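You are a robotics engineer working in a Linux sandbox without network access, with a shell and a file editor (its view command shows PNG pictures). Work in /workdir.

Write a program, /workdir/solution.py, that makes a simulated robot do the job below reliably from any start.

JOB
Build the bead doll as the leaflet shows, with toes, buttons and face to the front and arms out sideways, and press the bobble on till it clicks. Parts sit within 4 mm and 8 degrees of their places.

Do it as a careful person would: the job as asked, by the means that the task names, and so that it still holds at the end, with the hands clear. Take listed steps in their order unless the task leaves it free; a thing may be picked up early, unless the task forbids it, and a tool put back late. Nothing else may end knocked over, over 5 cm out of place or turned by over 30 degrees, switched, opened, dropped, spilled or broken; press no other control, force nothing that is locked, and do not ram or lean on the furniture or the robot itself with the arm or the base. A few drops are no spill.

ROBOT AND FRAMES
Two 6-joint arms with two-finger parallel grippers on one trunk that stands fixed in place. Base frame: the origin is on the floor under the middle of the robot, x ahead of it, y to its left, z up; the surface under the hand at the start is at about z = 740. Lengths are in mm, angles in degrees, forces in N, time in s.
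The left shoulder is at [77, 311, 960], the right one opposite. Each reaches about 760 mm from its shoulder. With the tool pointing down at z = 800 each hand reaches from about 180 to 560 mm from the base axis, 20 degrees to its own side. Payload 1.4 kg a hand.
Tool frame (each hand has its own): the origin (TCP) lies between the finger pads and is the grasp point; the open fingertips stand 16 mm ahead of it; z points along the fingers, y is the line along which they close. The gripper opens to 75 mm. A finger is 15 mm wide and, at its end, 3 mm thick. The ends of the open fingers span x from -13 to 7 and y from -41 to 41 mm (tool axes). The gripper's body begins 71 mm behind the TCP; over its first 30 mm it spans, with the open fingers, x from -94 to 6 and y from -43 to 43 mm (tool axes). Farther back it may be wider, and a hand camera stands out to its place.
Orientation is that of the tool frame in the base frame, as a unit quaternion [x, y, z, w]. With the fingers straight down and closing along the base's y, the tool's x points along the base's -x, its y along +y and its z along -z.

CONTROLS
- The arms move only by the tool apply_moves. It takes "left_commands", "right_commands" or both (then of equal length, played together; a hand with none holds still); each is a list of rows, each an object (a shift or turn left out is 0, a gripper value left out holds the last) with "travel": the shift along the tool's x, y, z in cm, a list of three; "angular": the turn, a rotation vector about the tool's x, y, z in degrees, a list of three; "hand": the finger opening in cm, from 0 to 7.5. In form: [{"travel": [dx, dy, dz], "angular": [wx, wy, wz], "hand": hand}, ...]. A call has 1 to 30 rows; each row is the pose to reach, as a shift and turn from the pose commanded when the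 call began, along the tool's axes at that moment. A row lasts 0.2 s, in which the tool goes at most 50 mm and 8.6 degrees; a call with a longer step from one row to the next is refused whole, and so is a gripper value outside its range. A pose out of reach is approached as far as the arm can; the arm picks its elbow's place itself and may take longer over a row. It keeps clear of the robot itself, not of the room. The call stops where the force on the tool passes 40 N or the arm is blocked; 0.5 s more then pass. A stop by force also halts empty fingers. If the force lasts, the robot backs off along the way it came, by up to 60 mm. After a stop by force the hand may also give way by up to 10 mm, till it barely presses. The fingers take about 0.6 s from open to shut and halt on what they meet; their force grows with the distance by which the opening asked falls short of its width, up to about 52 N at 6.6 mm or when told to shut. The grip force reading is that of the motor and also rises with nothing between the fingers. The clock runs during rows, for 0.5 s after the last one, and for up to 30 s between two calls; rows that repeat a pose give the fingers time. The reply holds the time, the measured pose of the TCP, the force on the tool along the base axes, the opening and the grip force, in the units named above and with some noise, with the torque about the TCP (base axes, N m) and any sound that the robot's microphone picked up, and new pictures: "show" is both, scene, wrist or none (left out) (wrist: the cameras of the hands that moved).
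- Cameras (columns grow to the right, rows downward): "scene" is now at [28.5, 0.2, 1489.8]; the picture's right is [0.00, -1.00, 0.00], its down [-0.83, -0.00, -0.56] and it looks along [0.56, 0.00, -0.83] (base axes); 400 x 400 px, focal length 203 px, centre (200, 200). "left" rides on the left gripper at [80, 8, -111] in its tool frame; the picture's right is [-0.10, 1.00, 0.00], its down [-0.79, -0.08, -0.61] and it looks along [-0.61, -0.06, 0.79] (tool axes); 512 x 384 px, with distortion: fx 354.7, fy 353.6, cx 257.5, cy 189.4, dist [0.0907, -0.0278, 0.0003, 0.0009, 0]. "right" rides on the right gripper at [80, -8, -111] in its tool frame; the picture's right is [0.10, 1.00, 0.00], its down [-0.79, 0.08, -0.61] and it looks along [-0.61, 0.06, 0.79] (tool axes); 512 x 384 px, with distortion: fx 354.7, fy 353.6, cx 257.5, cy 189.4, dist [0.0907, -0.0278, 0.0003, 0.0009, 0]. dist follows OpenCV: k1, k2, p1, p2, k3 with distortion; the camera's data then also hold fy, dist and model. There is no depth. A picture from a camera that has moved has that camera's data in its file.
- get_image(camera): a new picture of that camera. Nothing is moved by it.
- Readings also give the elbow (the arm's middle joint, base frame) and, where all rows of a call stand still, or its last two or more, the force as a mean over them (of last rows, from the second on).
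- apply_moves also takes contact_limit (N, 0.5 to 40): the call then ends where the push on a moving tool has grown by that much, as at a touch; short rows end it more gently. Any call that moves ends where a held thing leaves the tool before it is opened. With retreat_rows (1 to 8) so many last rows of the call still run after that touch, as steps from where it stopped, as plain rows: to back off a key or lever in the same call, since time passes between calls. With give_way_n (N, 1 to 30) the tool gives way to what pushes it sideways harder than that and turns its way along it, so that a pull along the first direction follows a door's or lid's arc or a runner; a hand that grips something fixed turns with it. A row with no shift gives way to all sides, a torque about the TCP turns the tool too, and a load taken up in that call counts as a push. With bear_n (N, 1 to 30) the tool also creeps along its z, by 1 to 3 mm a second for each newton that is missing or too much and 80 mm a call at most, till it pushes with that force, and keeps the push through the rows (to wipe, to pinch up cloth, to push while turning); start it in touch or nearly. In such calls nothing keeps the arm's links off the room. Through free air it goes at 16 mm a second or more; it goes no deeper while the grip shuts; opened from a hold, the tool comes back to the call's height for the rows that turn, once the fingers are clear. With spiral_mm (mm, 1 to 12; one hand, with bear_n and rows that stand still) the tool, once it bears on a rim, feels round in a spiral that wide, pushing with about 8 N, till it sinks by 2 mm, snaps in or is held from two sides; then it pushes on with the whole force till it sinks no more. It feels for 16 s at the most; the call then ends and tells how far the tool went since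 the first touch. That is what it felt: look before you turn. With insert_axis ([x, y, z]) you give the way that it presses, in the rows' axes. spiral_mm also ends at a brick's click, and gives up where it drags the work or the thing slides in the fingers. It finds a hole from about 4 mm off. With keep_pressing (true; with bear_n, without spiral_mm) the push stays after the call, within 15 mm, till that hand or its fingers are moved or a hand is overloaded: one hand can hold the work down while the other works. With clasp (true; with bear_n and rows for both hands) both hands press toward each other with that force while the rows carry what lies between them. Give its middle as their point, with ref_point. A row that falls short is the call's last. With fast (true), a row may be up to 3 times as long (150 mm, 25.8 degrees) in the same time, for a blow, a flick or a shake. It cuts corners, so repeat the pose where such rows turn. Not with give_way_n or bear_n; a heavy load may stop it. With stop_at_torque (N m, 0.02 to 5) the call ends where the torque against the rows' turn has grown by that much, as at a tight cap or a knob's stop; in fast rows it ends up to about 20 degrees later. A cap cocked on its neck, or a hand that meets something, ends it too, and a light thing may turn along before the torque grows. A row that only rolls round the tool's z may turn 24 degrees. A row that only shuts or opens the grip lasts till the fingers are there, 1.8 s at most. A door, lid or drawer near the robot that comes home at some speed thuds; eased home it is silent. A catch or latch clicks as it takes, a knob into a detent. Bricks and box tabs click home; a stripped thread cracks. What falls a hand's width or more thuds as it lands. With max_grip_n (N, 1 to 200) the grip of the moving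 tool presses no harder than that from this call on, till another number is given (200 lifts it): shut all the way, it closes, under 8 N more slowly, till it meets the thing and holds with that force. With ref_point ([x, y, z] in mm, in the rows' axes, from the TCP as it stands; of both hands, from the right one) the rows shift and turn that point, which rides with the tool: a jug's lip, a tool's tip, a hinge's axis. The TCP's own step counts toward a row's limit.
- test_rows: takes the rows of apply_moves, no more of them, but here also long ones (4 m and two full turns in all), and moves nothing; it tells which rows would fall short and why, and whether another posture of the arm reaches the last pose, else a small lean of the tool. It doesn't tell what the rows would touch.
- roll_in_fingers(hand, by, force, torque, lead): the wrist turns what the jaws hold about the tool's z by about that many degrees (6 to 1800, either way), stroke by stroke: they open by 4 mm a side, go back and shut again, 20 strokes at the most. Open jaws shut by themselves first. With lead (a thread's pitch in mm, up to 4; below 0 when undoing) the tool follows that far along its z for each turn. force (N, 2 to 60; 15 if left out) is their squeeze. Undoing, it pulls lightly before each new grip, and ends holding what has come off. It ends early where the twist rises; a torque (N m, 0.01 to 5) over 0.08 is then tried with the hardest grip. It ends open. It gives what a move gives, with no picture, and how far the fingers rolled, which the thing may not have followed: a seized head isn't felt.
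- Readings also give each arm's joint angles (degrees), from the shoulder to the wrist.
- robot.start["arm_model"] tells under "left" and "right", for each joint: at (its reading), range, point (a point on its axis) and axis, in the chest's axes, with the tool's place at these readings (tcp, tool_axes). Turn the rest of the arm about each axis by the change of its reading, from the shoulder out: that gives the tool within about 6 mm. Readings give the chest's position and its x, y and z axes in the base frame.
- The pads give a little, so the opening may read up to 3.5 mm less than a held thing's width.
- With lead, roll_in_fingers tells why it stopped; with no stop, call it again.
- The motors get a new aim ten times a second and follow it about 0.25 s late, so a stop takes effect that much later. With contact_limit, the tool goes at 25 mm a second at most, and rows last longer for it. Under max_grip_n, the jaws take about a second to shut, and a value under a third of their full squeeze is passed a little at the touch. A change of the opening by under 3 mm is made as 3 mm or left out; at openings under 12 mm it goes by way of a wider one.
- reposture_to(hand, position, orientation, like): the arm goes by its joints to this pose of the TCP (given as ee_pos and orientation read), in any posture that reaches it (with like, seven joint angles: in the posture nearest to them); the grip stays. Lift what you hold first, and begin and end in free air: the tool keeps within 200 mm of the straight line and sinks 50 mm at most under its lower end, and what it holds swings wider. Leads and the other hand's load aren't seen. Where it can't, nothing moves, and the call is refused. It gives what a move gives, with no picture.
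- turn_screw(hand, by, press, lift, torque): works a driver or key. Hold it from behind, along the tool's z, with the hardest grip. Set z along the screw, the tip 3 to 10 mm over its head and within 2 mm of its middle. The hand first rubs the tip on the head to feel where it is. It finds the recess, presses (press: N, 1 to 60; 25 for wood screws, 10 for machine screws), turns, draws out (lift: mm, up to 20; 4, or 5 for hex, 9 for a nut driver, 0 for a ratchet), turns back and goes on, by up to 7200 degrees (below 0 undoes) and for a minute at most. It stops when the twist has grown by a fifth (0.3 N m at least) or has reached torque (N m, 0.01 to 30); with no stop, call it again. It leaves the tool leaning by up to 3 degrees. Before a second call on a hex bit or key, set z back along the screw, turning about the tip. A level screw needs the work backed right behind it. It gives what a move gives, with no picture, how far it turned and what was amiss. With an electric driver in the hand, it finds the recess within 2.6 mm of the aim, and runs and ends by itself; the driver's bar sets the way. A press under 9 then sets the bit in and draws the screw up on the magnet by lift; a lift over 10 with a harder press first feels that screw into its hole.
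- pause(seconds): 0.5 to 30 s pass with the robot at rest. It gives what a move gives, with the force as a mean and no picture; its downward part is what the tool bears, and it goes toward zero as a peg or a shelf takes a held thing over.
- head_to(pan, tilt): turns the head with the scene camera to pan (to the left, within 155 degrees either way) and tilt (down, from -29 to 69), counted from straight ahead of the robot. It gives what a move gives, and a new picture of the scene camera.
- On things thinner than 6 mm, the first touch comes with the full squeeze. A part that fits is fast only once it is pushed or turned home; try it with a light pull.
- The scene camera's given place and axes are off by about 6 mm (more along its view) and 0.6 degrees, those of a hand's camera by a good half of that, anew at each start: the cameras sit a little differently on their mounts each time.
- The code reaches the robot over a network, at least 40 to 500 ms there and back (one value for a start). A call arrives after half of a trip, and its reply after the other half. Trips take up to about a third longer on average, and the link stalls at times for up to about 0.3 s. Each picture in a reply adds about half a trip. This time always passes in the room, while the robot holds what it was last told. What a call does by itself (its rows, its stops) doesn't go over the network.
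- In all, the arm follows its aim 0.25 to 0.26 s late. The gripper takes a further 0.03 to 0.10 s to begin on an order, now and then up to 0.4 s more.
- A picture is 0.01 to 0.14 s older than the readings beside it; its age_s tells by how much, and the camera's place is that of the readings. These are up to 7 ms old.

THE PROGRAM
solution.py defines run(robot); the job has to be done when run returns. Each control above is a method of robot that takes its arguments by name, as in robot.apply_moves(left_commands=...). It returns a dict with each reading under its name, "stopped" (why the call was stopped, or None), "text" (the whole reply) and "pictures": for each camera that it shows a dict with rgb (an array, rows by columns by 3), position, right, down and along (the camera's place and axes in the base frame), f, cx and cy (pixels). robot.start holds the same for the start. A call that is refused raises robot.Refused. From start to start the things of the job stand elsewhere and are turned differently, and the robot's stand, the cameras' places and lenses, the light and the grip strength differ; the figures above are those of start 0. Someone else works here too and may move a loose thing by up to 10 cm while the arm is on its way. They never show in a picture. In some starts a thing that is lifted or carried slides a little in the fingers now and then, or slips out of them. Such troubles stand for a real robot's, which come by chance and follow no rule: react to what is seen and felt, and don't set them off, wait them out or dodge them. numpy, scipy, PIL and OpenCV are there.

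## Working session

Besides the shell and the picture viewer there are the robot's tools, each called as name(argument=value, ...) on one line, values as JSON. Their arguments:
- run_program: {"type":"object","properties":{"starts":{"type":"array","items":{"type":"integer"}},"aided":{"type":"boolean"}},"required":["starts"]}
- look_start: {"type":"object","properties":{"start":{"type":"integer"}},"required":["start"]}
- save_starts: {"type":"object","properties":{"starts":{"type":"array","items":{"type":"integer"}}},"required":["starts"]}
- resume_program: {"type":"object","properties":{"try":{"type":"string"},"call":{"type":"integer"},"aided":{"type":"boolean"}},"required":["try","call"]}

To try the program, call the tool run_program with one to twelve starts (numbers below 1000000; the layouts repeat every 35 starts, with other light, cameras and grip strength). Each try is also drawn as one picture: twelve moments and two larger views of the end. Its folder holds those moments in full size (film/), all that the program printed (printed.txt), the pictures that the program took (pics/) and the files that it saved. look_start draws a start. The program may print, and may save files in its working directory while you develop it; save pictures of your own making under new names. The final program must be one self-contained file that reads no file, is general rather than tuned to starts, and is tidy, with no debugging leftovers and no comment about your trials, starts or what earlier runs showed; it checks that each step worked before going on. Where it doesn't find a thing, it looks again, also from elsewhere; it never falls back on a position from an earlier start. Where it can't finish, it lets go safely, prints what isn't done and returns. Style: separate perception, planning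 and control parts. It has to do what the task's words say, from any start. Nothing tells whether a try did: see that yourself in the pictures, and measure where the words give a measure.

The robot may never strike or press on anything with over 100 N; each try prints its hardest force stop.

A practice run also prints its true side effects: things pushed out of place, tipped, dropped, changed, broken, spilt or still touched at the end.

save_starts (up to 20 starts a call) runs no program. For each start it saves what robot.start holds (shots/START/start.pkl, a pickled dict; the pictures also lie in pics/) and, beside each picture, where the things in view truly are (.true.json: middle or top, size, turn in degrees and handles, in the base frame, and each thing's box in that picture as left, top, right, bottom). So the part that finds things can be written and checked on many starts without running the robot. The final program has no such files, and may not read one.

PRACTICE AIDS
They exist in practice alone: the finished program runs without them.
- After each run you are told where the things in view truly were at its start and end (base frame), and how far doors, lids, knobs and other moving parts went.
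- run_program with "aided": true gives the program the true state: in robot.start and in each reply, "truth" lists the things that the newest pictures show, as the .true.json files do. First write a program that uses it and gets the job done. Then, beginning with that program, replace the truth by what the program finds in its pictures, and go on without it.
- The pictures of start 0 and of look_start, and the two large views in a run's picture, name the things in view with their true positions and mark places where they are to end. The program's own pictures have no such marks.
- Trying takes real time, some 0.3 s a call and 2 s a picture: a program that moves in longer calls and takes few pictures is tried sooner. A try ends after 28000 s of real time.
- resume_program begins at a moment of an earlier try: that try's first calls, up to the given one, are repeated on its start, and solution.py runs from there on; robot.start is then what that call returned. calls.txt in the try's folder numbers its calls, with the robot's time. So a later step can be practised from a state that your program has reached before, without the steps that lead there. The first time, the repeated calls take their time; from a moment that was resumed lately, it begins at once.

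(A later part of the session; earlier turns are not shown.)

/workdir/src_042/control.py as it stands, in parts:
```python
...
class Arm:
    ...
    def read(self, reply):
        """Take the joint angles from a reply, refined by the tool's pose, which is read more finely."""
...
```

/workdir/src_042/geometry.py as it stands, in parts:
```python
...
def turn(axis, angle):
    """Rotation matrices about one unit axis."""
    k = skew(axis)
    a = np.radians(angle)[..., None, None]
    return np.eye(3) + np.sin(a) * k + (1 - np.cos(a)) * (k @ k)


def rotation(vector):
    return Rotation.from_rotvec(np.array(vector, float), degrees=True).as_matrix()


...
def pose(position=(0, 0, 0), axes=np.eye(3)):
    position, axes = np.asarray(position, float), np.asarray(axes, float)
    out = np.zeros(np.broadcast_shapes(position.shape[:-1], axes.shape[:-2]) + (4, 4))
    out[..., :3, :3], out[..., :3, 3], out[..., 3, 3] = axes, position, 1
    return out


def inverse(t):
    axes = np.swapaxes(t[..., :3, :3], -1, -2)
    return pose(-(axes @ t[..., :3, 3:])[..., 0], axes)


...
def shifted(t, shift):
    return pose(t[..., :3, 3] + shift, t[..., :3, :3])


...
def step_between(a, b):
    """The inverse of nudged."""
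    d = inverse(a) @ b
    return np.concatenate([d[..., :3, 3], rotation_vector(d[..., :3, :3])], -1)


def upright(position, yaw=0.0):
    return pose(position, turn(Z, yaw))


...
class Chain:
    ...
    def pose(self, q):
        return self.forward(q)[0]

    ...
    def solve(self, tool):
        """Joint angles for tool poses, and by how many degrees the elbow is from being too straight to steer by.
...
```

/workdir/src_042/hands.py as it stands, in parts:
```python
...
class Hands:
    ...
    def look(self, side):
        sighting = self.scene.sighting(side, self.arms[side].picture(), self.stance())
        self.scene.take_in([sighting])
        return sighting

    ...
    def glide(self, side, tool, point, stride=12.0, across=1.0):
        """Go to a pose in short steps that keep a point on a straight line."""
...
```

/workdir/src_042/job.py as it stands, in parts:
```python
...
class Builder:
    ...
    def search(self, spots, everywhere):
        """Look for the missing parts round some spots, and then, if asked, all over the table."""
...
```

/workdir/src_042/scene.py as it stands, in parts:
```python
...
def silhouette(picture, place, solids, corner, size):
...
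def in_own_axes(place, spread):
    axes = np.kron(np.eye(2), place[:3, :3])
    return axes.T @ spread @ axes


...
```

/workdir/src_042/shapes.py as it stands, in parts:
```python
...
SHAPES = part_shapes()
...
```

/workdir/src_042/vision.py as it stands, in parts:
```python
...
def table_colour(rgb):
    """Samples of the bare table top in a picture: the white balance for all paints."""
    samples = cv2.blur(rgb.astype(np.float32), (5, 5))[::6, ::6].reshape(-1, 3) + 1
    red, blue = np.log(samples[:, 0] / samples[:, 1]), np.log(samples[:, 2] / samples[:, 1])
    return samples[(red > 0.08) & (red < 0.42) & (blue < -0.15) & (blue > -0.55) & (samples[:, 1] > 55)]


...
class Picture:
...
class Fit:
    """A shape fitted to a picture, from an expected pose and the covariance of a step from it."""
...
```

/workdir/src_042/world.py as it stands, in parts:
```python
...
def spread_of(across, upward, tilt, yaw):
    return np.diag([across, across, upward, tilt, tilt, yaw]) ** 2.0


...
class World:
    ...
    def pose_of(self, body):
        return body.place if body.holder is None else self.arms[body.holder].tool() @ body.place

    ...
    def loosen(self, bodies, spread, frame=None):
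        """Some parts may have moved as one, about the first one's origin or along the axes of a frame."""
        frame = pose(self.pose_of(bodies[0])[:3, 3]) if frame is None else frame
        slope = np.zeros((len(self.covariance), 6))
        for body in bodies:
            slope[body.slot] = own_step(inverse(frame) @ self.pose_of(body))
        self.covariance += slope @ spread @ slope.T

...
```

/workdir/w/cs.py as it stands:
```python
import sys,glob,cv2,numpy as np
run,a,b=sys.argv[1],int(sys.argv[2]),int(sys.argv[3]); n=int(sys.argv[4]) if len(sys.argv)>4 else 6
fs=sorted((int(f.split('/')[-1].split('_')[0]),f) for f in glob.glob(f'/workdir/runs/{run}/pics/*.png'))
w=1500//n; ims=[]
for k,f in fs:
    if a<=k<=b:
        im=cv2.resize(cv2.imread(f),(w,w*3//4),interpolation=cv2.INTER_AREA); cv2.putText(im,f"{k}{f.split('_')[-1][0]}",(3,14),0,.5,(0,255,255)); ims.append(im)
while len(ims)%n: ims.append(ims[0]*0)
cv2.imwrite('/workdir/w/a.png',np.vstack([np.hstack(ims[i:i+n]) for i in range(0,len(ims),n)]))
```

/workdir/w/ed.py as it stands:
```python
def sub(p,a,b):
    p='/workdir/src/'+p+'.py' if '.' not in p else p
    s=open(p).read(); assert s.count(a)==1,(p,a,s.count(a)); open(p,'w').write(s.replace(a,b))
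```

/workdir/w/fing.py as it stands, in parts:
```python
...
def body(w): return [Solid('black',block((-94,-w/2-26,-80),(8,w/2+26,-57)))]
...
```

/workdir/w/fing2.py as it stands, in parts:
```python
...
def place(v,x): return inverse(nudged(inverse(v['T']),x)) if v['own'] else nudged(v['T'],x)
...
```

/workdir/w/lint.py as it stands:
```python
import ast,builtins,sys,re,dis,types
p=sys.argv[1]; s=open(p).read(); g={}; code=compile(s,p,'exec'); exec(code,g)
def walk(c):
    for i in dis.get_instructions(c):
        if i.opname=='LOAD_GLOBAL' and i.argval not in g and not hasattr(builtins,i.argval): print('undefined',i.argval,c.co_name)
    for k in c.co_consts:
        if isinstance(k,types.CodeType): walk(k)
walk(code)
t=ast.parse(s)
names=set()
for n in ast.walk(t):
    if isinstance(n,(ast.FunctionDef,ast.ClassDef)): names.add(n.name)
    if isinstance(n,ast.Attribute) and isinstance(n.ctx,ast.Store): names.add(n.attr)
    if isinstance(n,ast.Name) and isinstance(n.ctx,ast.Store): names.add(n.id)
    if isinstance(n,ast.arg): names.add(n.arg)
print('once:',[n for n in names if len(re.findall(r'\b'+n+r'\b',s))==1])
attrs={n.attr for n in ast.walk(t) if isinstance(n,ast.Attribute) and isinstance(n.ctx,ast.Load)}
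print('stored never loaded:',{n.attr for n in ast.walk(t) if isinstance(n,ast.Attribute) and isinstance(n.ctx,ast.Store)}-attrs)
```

View /workdir/w/a.png

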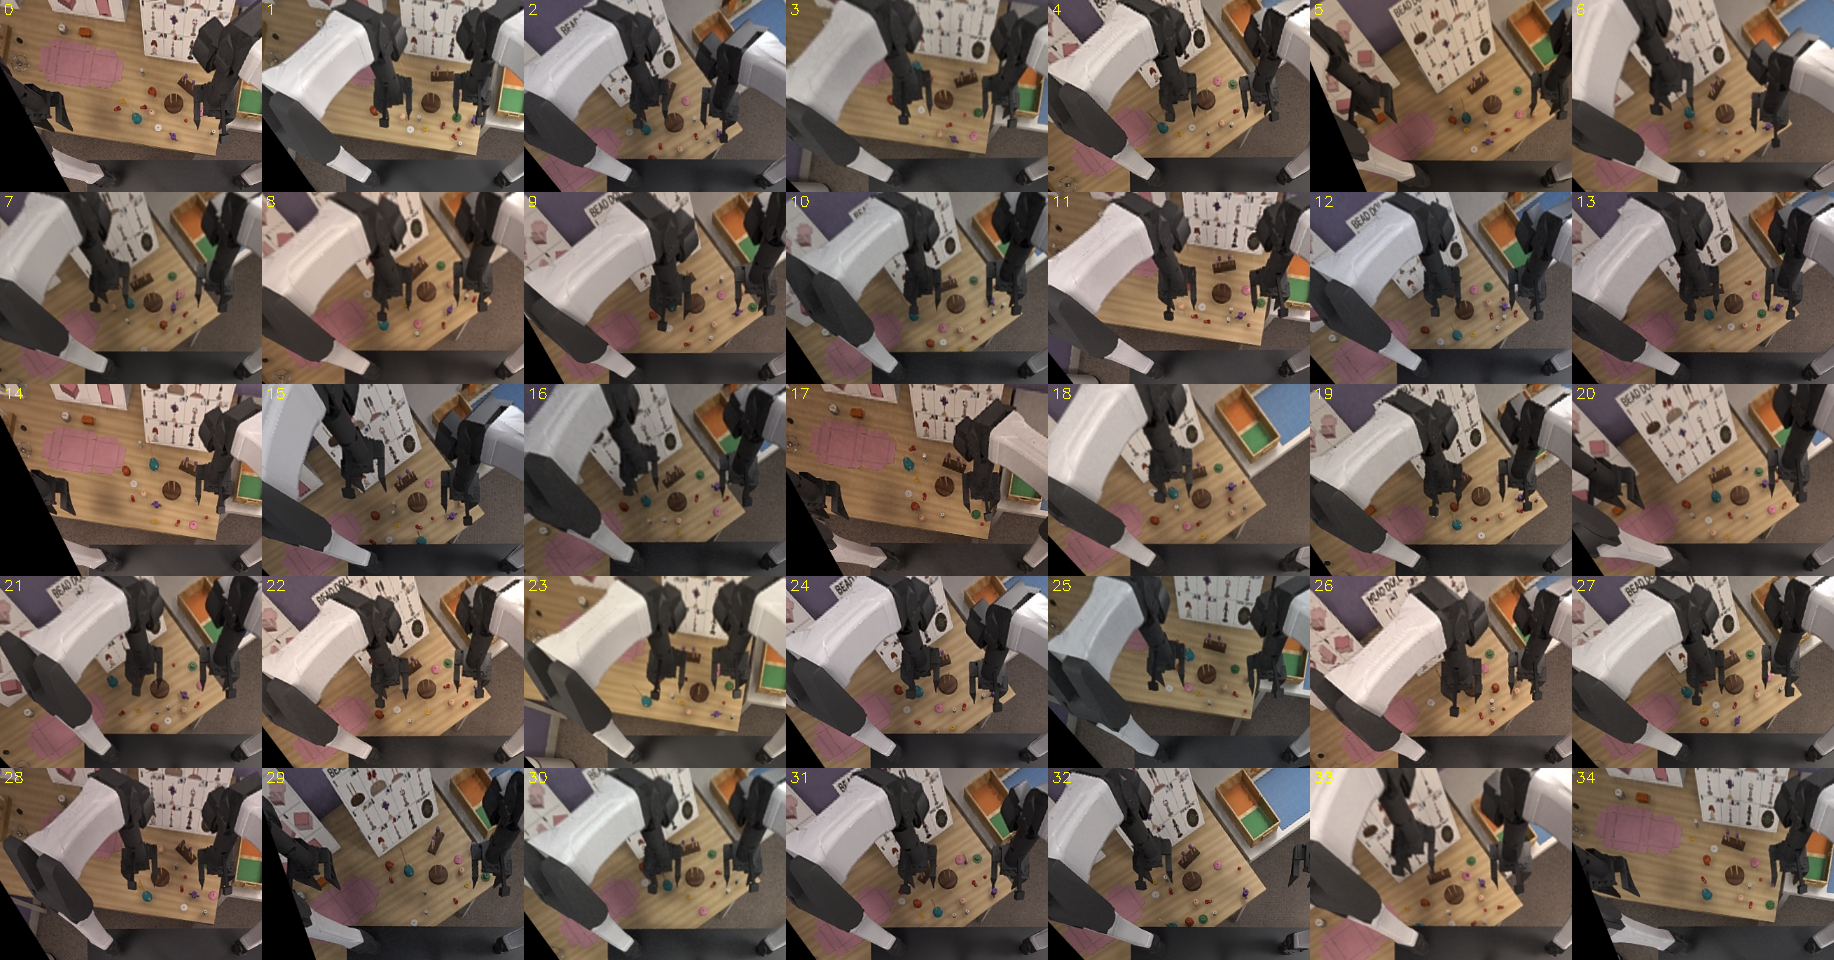

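```bash
cd /workdir; export OMP_NUM_THREADS=1 OPENBLAS_NUM_THREADS=1; python - <<'E'
import glob,re,collections
c=collections.Counter(); q=[]
for d in sorted(glob.glob('/workdir/runs/0[34]*_start*')):
    try: L=open(d+'/log.txt').read().split('\n')
    except: continue
    for i,l in enumerate(L):
        if '] eased' in l:
            looks=[x for x in L[max(0,i-8):i] if '   look' in x][-2:]
            f=[re.search(r'rest([\d.]+)',x.split('MISS')[0]) for x in looks]
            c[tuple(bool(x) for x in f)]+=1
            if len(f)==2 and all(f): q.append((round(float(f[1][1])-float(f[0][1]),2),float(f[1][1]),round(float(l.split()[-1]),1)))
            else: print(d[-12:],looks,l.split()[-1][:5])
print(c); print(sorted(q)[:12]); print(sorted(q,key=lambda x:-x[2])[:8])
E
sed -n '/^class Fit/,$p' src/vision.py; grep -n "def in_own_axes" -A6 src/*.py; grep -n "def loosen" -A14 src/world.py;  grep -n "def surprise" -B1 -A10 src/world.py
```

```text
Counter({(True, True): 92})
[(-0.17, 0.64, 2.1), (-0.07, 0.61, -0.1), (-0.07, 0.63, 0.2), (-0.06, 0.68, -0.2), (-0.06, 0.72, 0.0), (-0.05, 0.73, -0.5), (-0.04, 0.6, -0.2), (-0.04, 0.75, 0.4), (-0.04, 0.79, -0.1), (-0.03, 0.64, -0.0), (-0.03, 0.74, 0.9), (-0.03, 0.75, 0.8)]
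[(0.06, 0.43, 4.4), (-0.17, 0.64, 2.1), (0.06, 0.8, 1.3), (0.02, 0.76, 1.3), (0.01, 0.75, 1.2), (0.04, 0.77, 0.9), (-0.03, 0.74, 0.9), (-0.03, 0.75, 0.8)]
class Fit:
    """A shape fitted to a picture, from an expected pose and the covariance of a step from it."""

    def __init__(self, picture, expected, spread, solids, others=()):
        self.place, self.quality, self.count = expected, 0.0, 0
        outline = Outline(picture, expected, solids, others)
        if len(outline) < 8:
            return
        flow = picture.flow(expected, outline.points.mean(0)[None])[0]
        drift = flow @ spread @ flow.T
        step = np.zeros(6)
        if np.trace(drift) > 2:
            step = spread @ flow.T @ np.linalg.solve(drift + np.eye(2), outline.best_shift(picture, drift))
        for reach in (5, 3, 2):
            self.place = nudged(expected, step)
            outline = Outline(picture, self.place, solids, others)
            if len(outline) < 8:
                return
            targets, trust = outline.edges(picture, reach)
            for _ in range(3):
                miss = ((targets - picture.project(apply(self.place, outline.points))) * outline.normals).sum(1)
                slope = np.einsum("ni,nij->nj", outline.normals, picture.flow(self.place, outline.points))
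                weight = trust / (1 + (miss / (0.3 * reach)) ** 2) / (0.45 * reach) ** 2
                self.weigh(slope, miss, weight)
                pull = self.pull + self.information @ step
                step = spread @ np.linalg.solve(self.information @ spread + np.eye(6), pull)
                self.linearised, self.place = self.place, nudged(expected, step)
        self.outline, self.count = outline, len(outline)
        self.agreement = trust * (np.abs(miss) < 1.2)
        self.quality = float(self.agreement.mean())

    def beyond_core(self, kind):
        """By how many points the agreement is better than middling, where a part is not round."""
        if not self.count:
            return 0.0
        x, y, z = self.outline.points.T
        reach = -y * (z < 18) if kind == "wig" else np.hypot(x, y)
        return (self.agreement[self.outline.marks if kind == "head" else reach > CORES[kind].radius] - 0.42).sum()

    def weigh(self, slope, miss, weight):
        """Normal equations of the step, allowing for edges that all lie a little too far in or out."""
        common = weight @ slope
        share = 1 / (weight.sum() + 0.35 ** -2)
        self.information = slope.T @ (slope * weight[:, None]) - share * np.outer(common, common)
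        self.pull = (weight * miss) @ slope - share * common * (weight @ miss)
src/scene.py:24:def in_own_axes(place, spread):
src/scene.py-25-    axes = np.kron(np.eye(2), place[:3, :3])
src/scene.py-26-    return axes.T @ spread @ axes
src/scene.py-27-
src/scene.py-28-
src/scene.py-29-def resting_spread(kind, fallen, across):
src/scene.py-30-    """How far a part may be from one of its attitudes. An arm hangs loosely on its post."""
163:    def loosen(self, bodies, spread, frame=None):
164-        """Some parts may have moved as one, about the first one's origin or along the axes of a frame."""
165-        frame = pose(self.pose_of(bodies[0])[:3, 3]) if frame is None else frame
166-        slope = np.zeros((len(self.covariance), 6))
167-        for body in bodies:
168-            slope[body.slot] = own_step(inverse(frame) @ self.pose_of(body))
169-        self.covariance += slope @ spread @ slope.T
170-
171-    def transfer(self, body, holder):
172-        """A hand takes a part, or lets it go, without moving it."""
173-        arm, place = self.arms[holder or body.holder], self.pose_of(body)
174-        change = np.eye(len(self.covariance))
175-        change[body.slot, arm.slot] = (-1 if holder else 1) * own_step(place) @ arm.twists(False)
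176-        self.covariance = change @ self.covariance @ change.T
177-        body.place, body.holder = inverse(arm.tool()) @ place if holder else place, holder
242-
243:    def surprise(self, side, body, fit):
244-        """Squared Mahalanobis distance between a fit and what was expected."""
245-        place, spread = self.spread_seen(side, body)
246-        step = step_between(place, fit.place)
247-        return step @ np.linalg.solve(np.eye(6) + fit.information @ spread, fit.information @ step)
248-
249-    def absorb(self, side, body, fit):
250-        """Update the state with a fit, relinearising once."""
251-        soften = np.linalg.inv(np.eye(6) + fit.information @ self.FLOOR)
252-        information, pull = soften @ fit.information, soften @ fit.pull
253-        done = np.zeros(len(self.covariance))
```

```bash
cd /workdir; export OMP_NUM_THREADS=1 OPENBLAS_NUM_THREADS=1; cat > w/bind.py <<'E'
import sys,json,glob,cv2,numpy as np
sys.path.insert(0,'/workdir/src')
from hands import *
np.set_printoptions(precision=1,suppress=True,linewidth=200)
D='/workdir/runs/043_start242/pics/'
def load(k,side='left'):
    c=json.load(open(f'{D}{k}_{side}.json')); c['rgb']=cv2.imread(f'{D}{k}_{side}.png')[...,::-1].copy(); return c
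white=np.median(np.vstack([table_colour(cv2.imread(f)[...,::-1]) for f in sorted(glob.glob(D+'0[012]?_left.png'))]),axis=0)
def cam(c): return pose(np.array(c['position']),Rotation.from_matrix(np.array([c['right'],c['down'],c['along']]).T).as_matrix())
P={k:Picture(load(k),white) for k in (598,608,621)}; V={k:inverse(cam(load(k))) for k in P}
rest=upright((576.5,182,740),-43.); rng=np.random.default_rng(0)
arms=lambda T,k=(-1,1):[(T@upright((26*s,0,51.4),180*(s<0)),SHAPES['arm']) for s in k]
best=(0,)
for i in range(250):
    R=pose(axes=rotation(rng.normal(0,2.5,3))); T=R@V[598]@shifted(rest,rng.normal(0,4,3))
    f=Fit(P[598],T,in_own_axes(rest,spread_of(3,3,3,4)),SHAPES['rest'],arms(T))
    if f.count*(f.quality-.35)>best[0]: best=(f.count*(f.quality-.35),f,R)
f0,R=best[1:]; print('closed',f0.count,f0.quality)
W=inverse(R@V[598])@f0.place
ims=[]
def show(k,T):
    im=P[k].rgb.copy()
    for s in SHAPES['rest']:
        m=silhouette(P[k],T,[s],0,P[k].size); c,_=cv2.findContours(np.uint8(m),0,1); cv2.drawContours(im,c,-1,(0,255,0),1)
    ims.append(im[...,::-1])
show(598,f0.place)
for k in (608,621):
    E=R@V[k]@W; others=arms(f0.place,(1,))+arms(E,(-1,))
    for sp in ((1.5,2,3,2),(1.5,3,4,5),(2,4,5,8)):
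        S=in_own_axes(W,spread_of(*sp)); f=Fit(P[k],E,S,SHAPES['rest'],others); st=step_between(E,f.place)
        print(k,sp,f.count,round(f.quality,2),st,'raised',(inverse(E)@f.place@pose((26,0,51.4)))[2,3]-51.4,'surprise',st@np.linalg.solve(np.eye(6)+f.information@S,f.information@st))
        if sp[1]==2: show(k,f.place)
    out=[]
    for yaw in range(-20,21,10):
      for tilt in (0,-7):
        top=pose((26,0,51.4)); T=f0.place@top@pose(axes=turn(Z,yaw)@turn(Y,tilt))@inverse(top)
        f=Fit(P[k],T,spread_of(1,2,4,5),SHAPES['rest'],others); out.append((round(f.count*(f.quality-.35),1),f.count,round(f.quality,2),yaw,tilt,round((inverse(E)@f.place@top)[2,3]-51.4,1),f))
    out.sort(key=lambda o:-o[0]); print([o[:-1] for o in out[:5]]); show(k,out[0][-1].place)
ims.append(ims[0]*0)
cv2.imwrite('/workdir/w/a.png',np.vstack([np.hstack(ims[:3]),np.hstack(ims[3:])]))
E
python w/bind.py
```

```text
closed 189 0.7528982162475586
608 (1.5, 2, 3, 2) 161 0.42 [-0.4 -0.9  1.7 -3.  -3.2 -0.5] raised 3.0354580921303835 surprise 3.3141125671790377
608 (1.5, 3, 4, 5) 164 0.4 [-0.3 -0.9  1.7 -3.1 -3.3 -0.6] raised 3.011920484347449 surprise 1.9637996654378471
608 (2, 4, 5, 8) 165 0.41 [-0.1 -1.   2.2 -2.8 -2.6 -0.6] raised 3.2801911745566628 surprise 1.1196753917764144
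[(17.5, 164, 0.46, 10, 0, np.float64(5.5)), (7.3, 171, 0.39, 0, 0, np.float64(5.4)), (-2.4, 175, 0.34, 0, -7, np.float64(5.0)), (-8.5, 183, 0.3, 20, 0, np.float64(5.4)), (-11.3, 206, 0.3, -10, 0, np.float64(5.1))]
621 (1.5, 2, 3, 2) 83 0.18 [ 0.3  0.   1.2  2.1 -1.3  0.1] raised 1.742406086508879 surprise 0.978620165036702
621 (1.5, 3, 4, 5) 96 0.18 [ 0.7  0.4  3.2  3.2 -2.   1.9] raised 4.004006701112814 surprise 2.284540079745616
621 (2, 4, 5, 8) 98 0.19 [ 0.7  0.5  4.6  3.4 -1.4  1.2] raised 5.153945602644441 surprise 1.9883743328049646
[(10.9, 157, 0.42, -20, 0, np.float64(32.4)), (3.5, 200, 0.37, -10, 0, np.float64(33.0)), (0.4, 177, 0.35, -10, -7, np.float64(30.9)), (-5.4, 197, 0.32, 0, 0, np.float64(33.7)), (-18.5, 172, 0.24, 0, -7, np.float64(33.4))]
```

View /workdir/w/a.png

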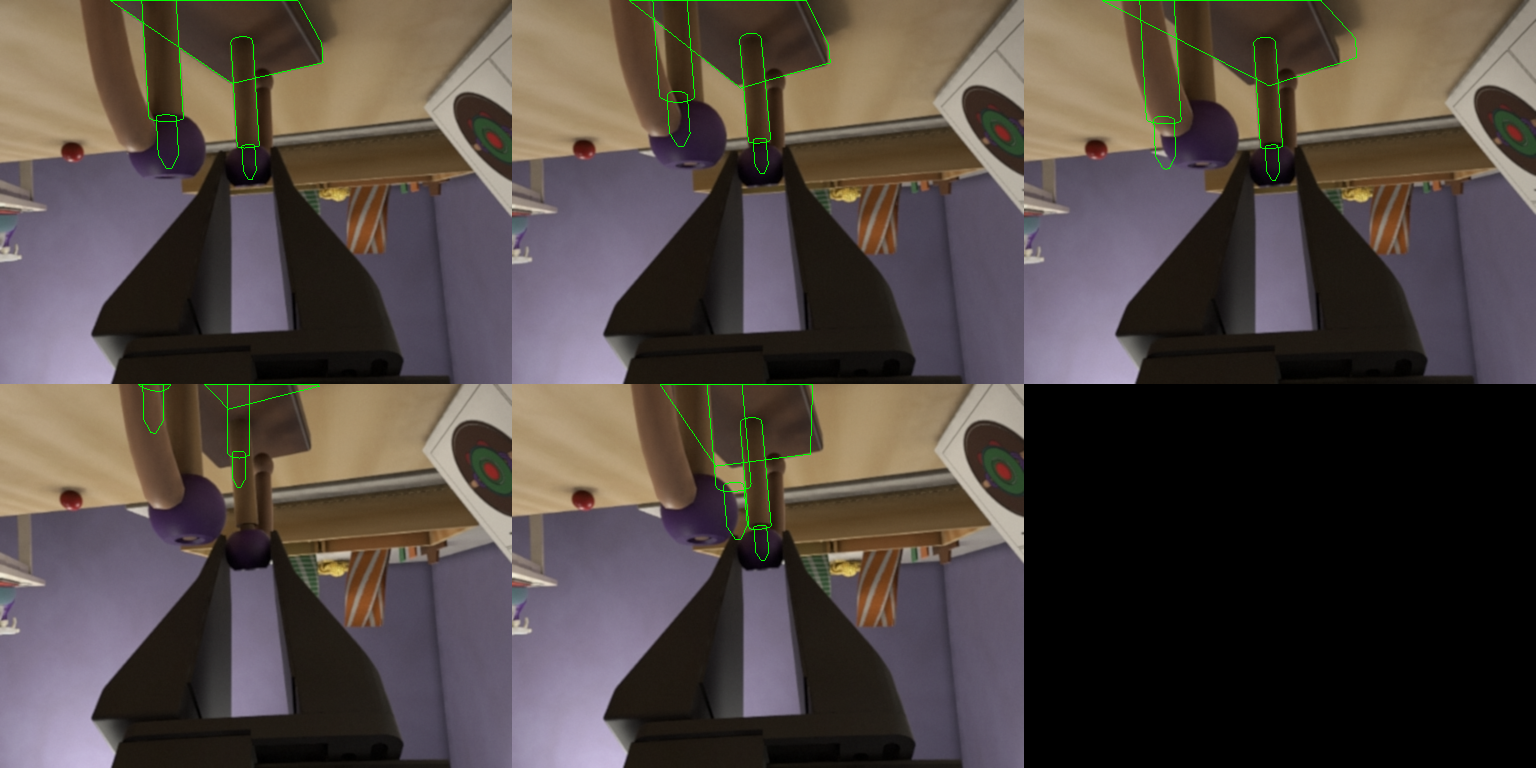

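```bash
cd /workdir/w; export OMP_NUM_THREADS=1 OPENBLAS_NUM_THREADS=1; python - <<'E'
from ed import sub
sub('job','''        relative = inverse(rest.place) @ self.world.pose_of(body)
        hands.glide(side, shifted(tool, 8 * Z), body.place[:3, 3], stride=5.0)
        self.world.loosen([rest], spread_of(1.5, 2.0, 3.0, 2.0))
        hands.look(side)
''','''
        def agreement():
            fits = hands.look(side).fits
            return fits[rest].quality if rest in fits else 0.0

        standing = agreement()
        relative = inverse(rest.place) @ self.world.pose_of(body)
        hands.glide(side, shifted(tool, 8 * Z), body.place[:3, 3], stride=5.0)
        self.world.loosen([rest], spread_of(1.5, 2.0, 3.0, 2.0))
        swayed = agreement() < standing - 0.2
''')
sub('job','''        if raised > 3.5 or rest.misses:
            hands.glide(side, tool, body.place[:3, 3], stride=5.0)
            self.world.loosen([rest], spread_of(2.0, 0, 0, 3.0))
''','''        if raised > 2.5 or swayed or rest.misses:
            hands.glide(side, tool, body.place[:3, 3], stride=5.0)
            self.world.loosen([rest], spread_of(2.0, 0, 0, 5.0))
''')
E
cd ..; sed -n '/def ease_off/,/def hand_over/p' src/job.py; python - <<'E'
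import cv2,glob,numpy as np
fs=sorted(glob.glob('/workdir/runs/043_start234/film/*.png')); import json
c=json.load(open('/workdir/runs/043_start234/pics/000_scene.json')); d=np.array([462,74,750])-c['position']; z=d@c['along']; u,v=c['cx']+c['f']*(d@c['right'])/z,c['cy']+c['f']*(d@c['down'])/z
ims=[]
for f in fs:
    im=cv2.imread(f); k=im.shape[0]/400; cr=cv2.resize(cv2.getRectSubPix(im,(int(60*k),int(60*k)),(u*k,v*k)),(300,300),interpolation=cv2.INTER_CUBIC); cv2.circle(cr,(150,150),68,(0,255,0),1); cv2.putText(cr,f.split('_')[-1],(3,14),0,.5,(0,255,255)); ims.append(cr)
cv2.imwrite('/workdir/w/a.png',np.vstack([np.hstack(ims[:6]),np.hstack(ims[6:])]))
E
```

```text
    def ease_off(self, body, rest):
        """Raise an arm a little on its post. If it binds there and takes the light rest along, put both back."""
        hands, side, tool = self.hands, body.holder, self.hands.tool(body.holder)

        def agreement():
            fits = hands.look(side).fits
            return fits[rest].quality if rest in fits else 0.0

        standing = agreement()
        relative = inverse(rest.place) @ self.world.pose_of(body)
        hands.glide(side, shifted(tool, 8 * Z), body.place[:3, 3], stride=5.0)
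        self.world.loosen([rest], spread_of(1.5, 2.0, 3.0, 2.0))
        swayed = agreement() < standing - 0.2
        raised = (rest.place @ relative)[2, 3] - TABLE - relative[2, 3]
        self.note("eased", rest, raised)
        self.doll.landed(rest, pose(TABLE * Z))
        if raised > 2.5 or swayed or rest.misses:
            hands.glide(side, tool, body.place[:3, 3], stride=5.0)
            self.world.loosen([rest], spread_of(2.0, 0, 0, 5.0))
            self.release(body, rest, upright(relative[:3, 3], yaw_of(relative)))
            raise Trouble("the arm binds on its post")

    def hand_over(self, body, move):
```

View /workdir/w/a.png

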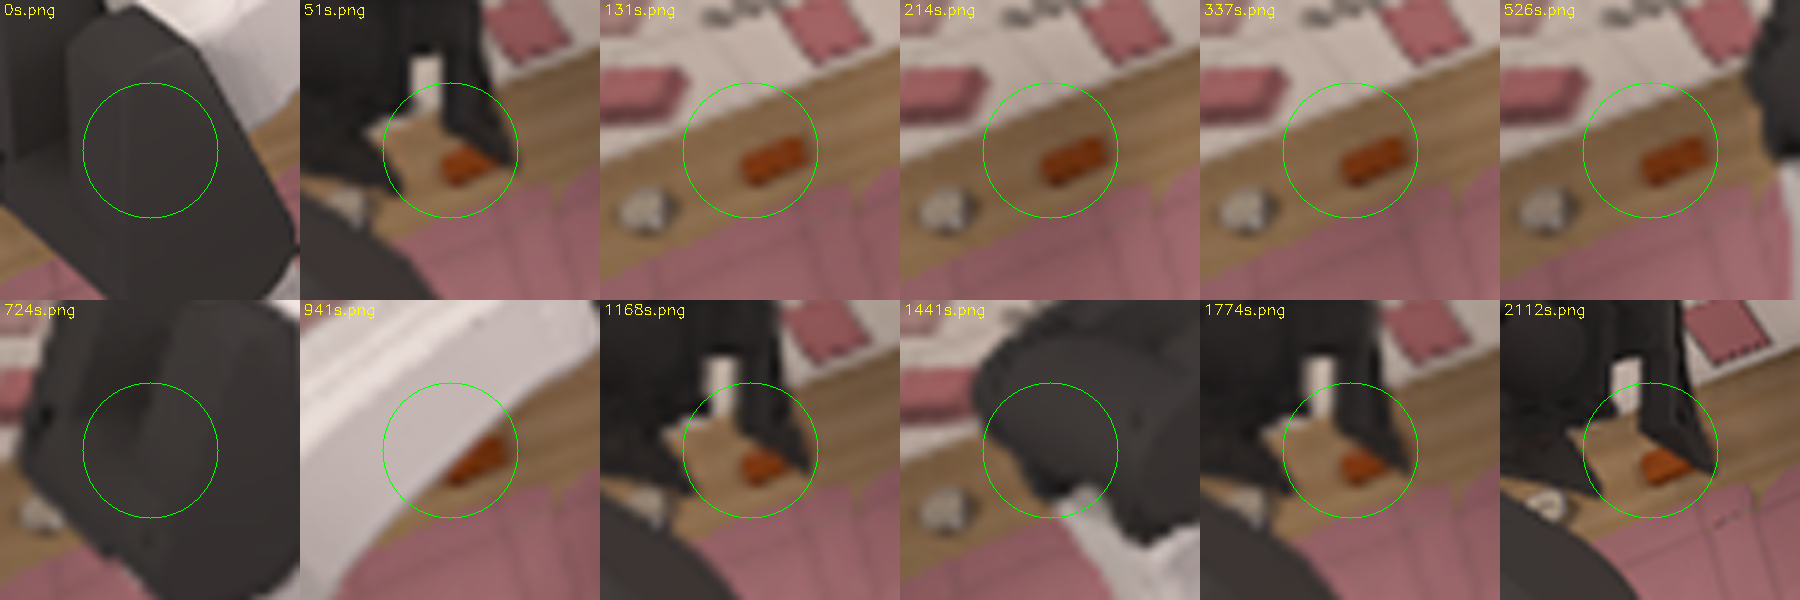

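```bash
cd /workdir; export OMP_NUM_THREADS=1 OPENBLAS_NUM_THREADS=1; python w/cs.py 043_start234 915 1100 6; python w/build.py; python w/lint.py solution.py; cp solution.py w/sol_045.py; diff w/sol_042.py solution.py
```

```text
2971 lines 0 long
once: ['__len__', 'run']
stored never loaded: set()
2694a2695,2700
> 
>         def agreement():
>             fits = hands.look(side).fits
>             return fits[rest].quality if rest in fits else 0.0
> 
>         standing = agreement()
2698c2704
<         hands.look(side)
---
>         swayed = agreement() < standing - 0.2
2701c2707
<         if raised > 3.5 or rest.misses:
---
>         if raised > 2.5 or swayed or rest.misses:
2703c2709
<             self.world.loosen([rest], spread_of(2.0, 0, 0, 3.0))
---
>             self.world.loosen([rest], spread_of(2.0, 0, 0, 5.0))
```

View /workdir/w/a.png

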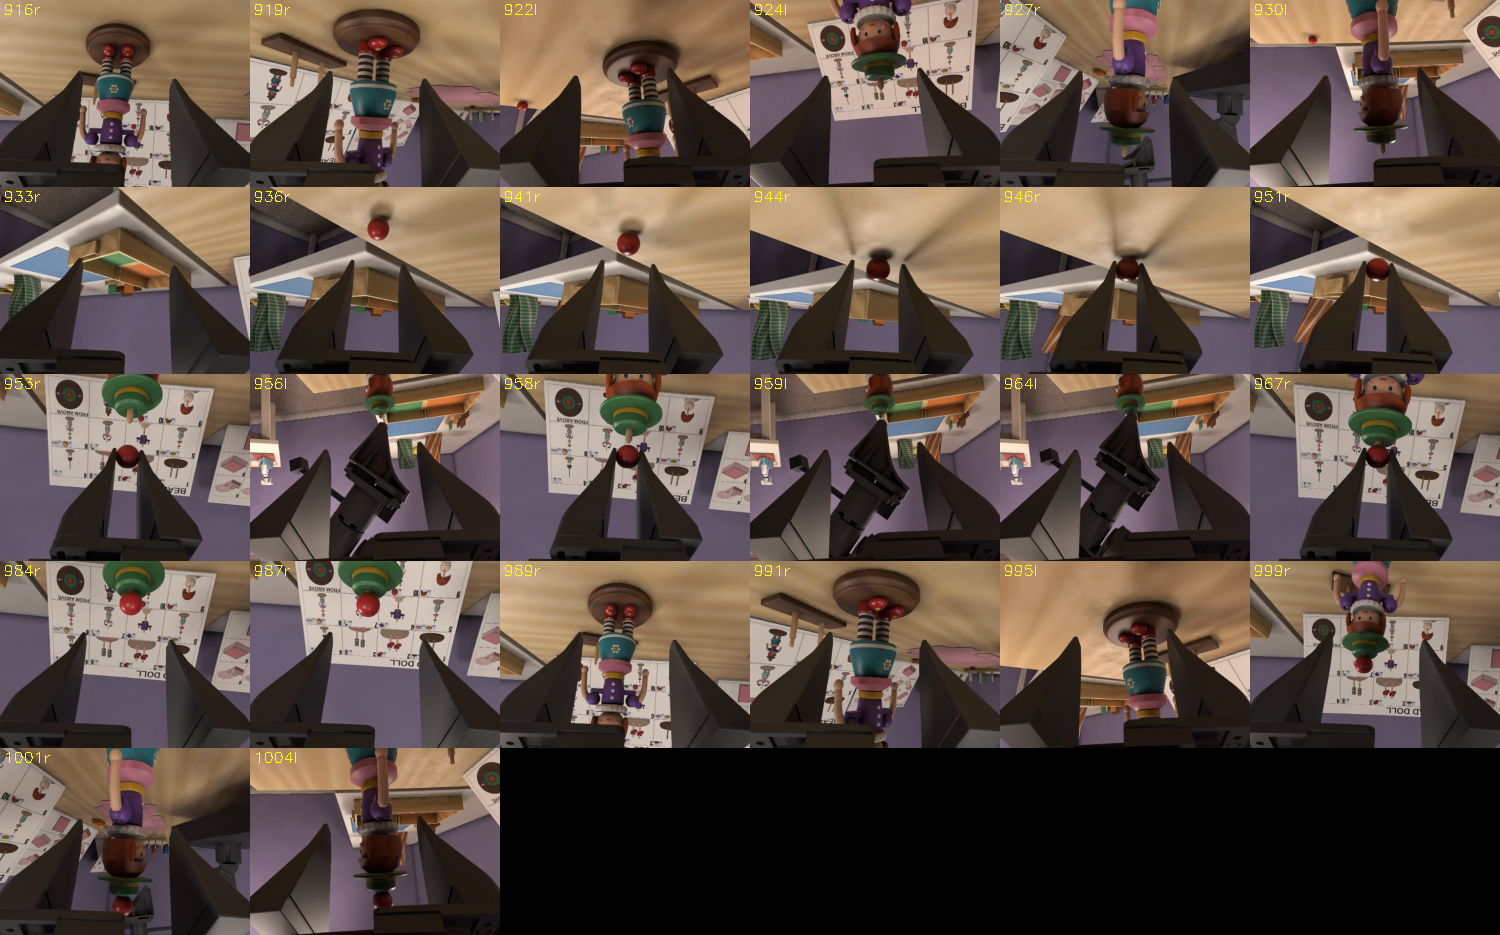

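```bash
cd /workdir; python - <<'E'
import cv2,numpy as np,glob
def crop(f,x0,y0): return cv2.resize(cv2.imread(f)[y0:y0+200,x0:x0+200],None,fx=2.5,fy=2.5,interpolation=cv2.INTER_CUBIC)
D='runs/043_start234/pics/'
cv2.imwrite('w/a.png',np.hstack([crop(D+'989_right.png',150,30),crop(D+'991_right.png',160,10),crop(D+'995_left.png',190,70)]))
E
python w/cs.py 043_start234 40 560 12; cp w/a.png w/b.png; python - <<'E'
import cv2,numpy as np,glob
def crop(f,x0,y0): return cv2.resize(cv2.imread(f)[y0:y0+200,x0:x0+200],None,fx=2.5,fy=2.5,interpolation=cv2.INTER_CUBIC)
D='/workdir/runs/043_start234/pics/'
cv2.imwrite('/workdir/w/a.png',np.hstack([crop(D+'989_right.png',150,30),crop(D+'991_right.png',160,10),crop(D+'995_left.png',190,70)]))
E
```

```text
(no output)
```

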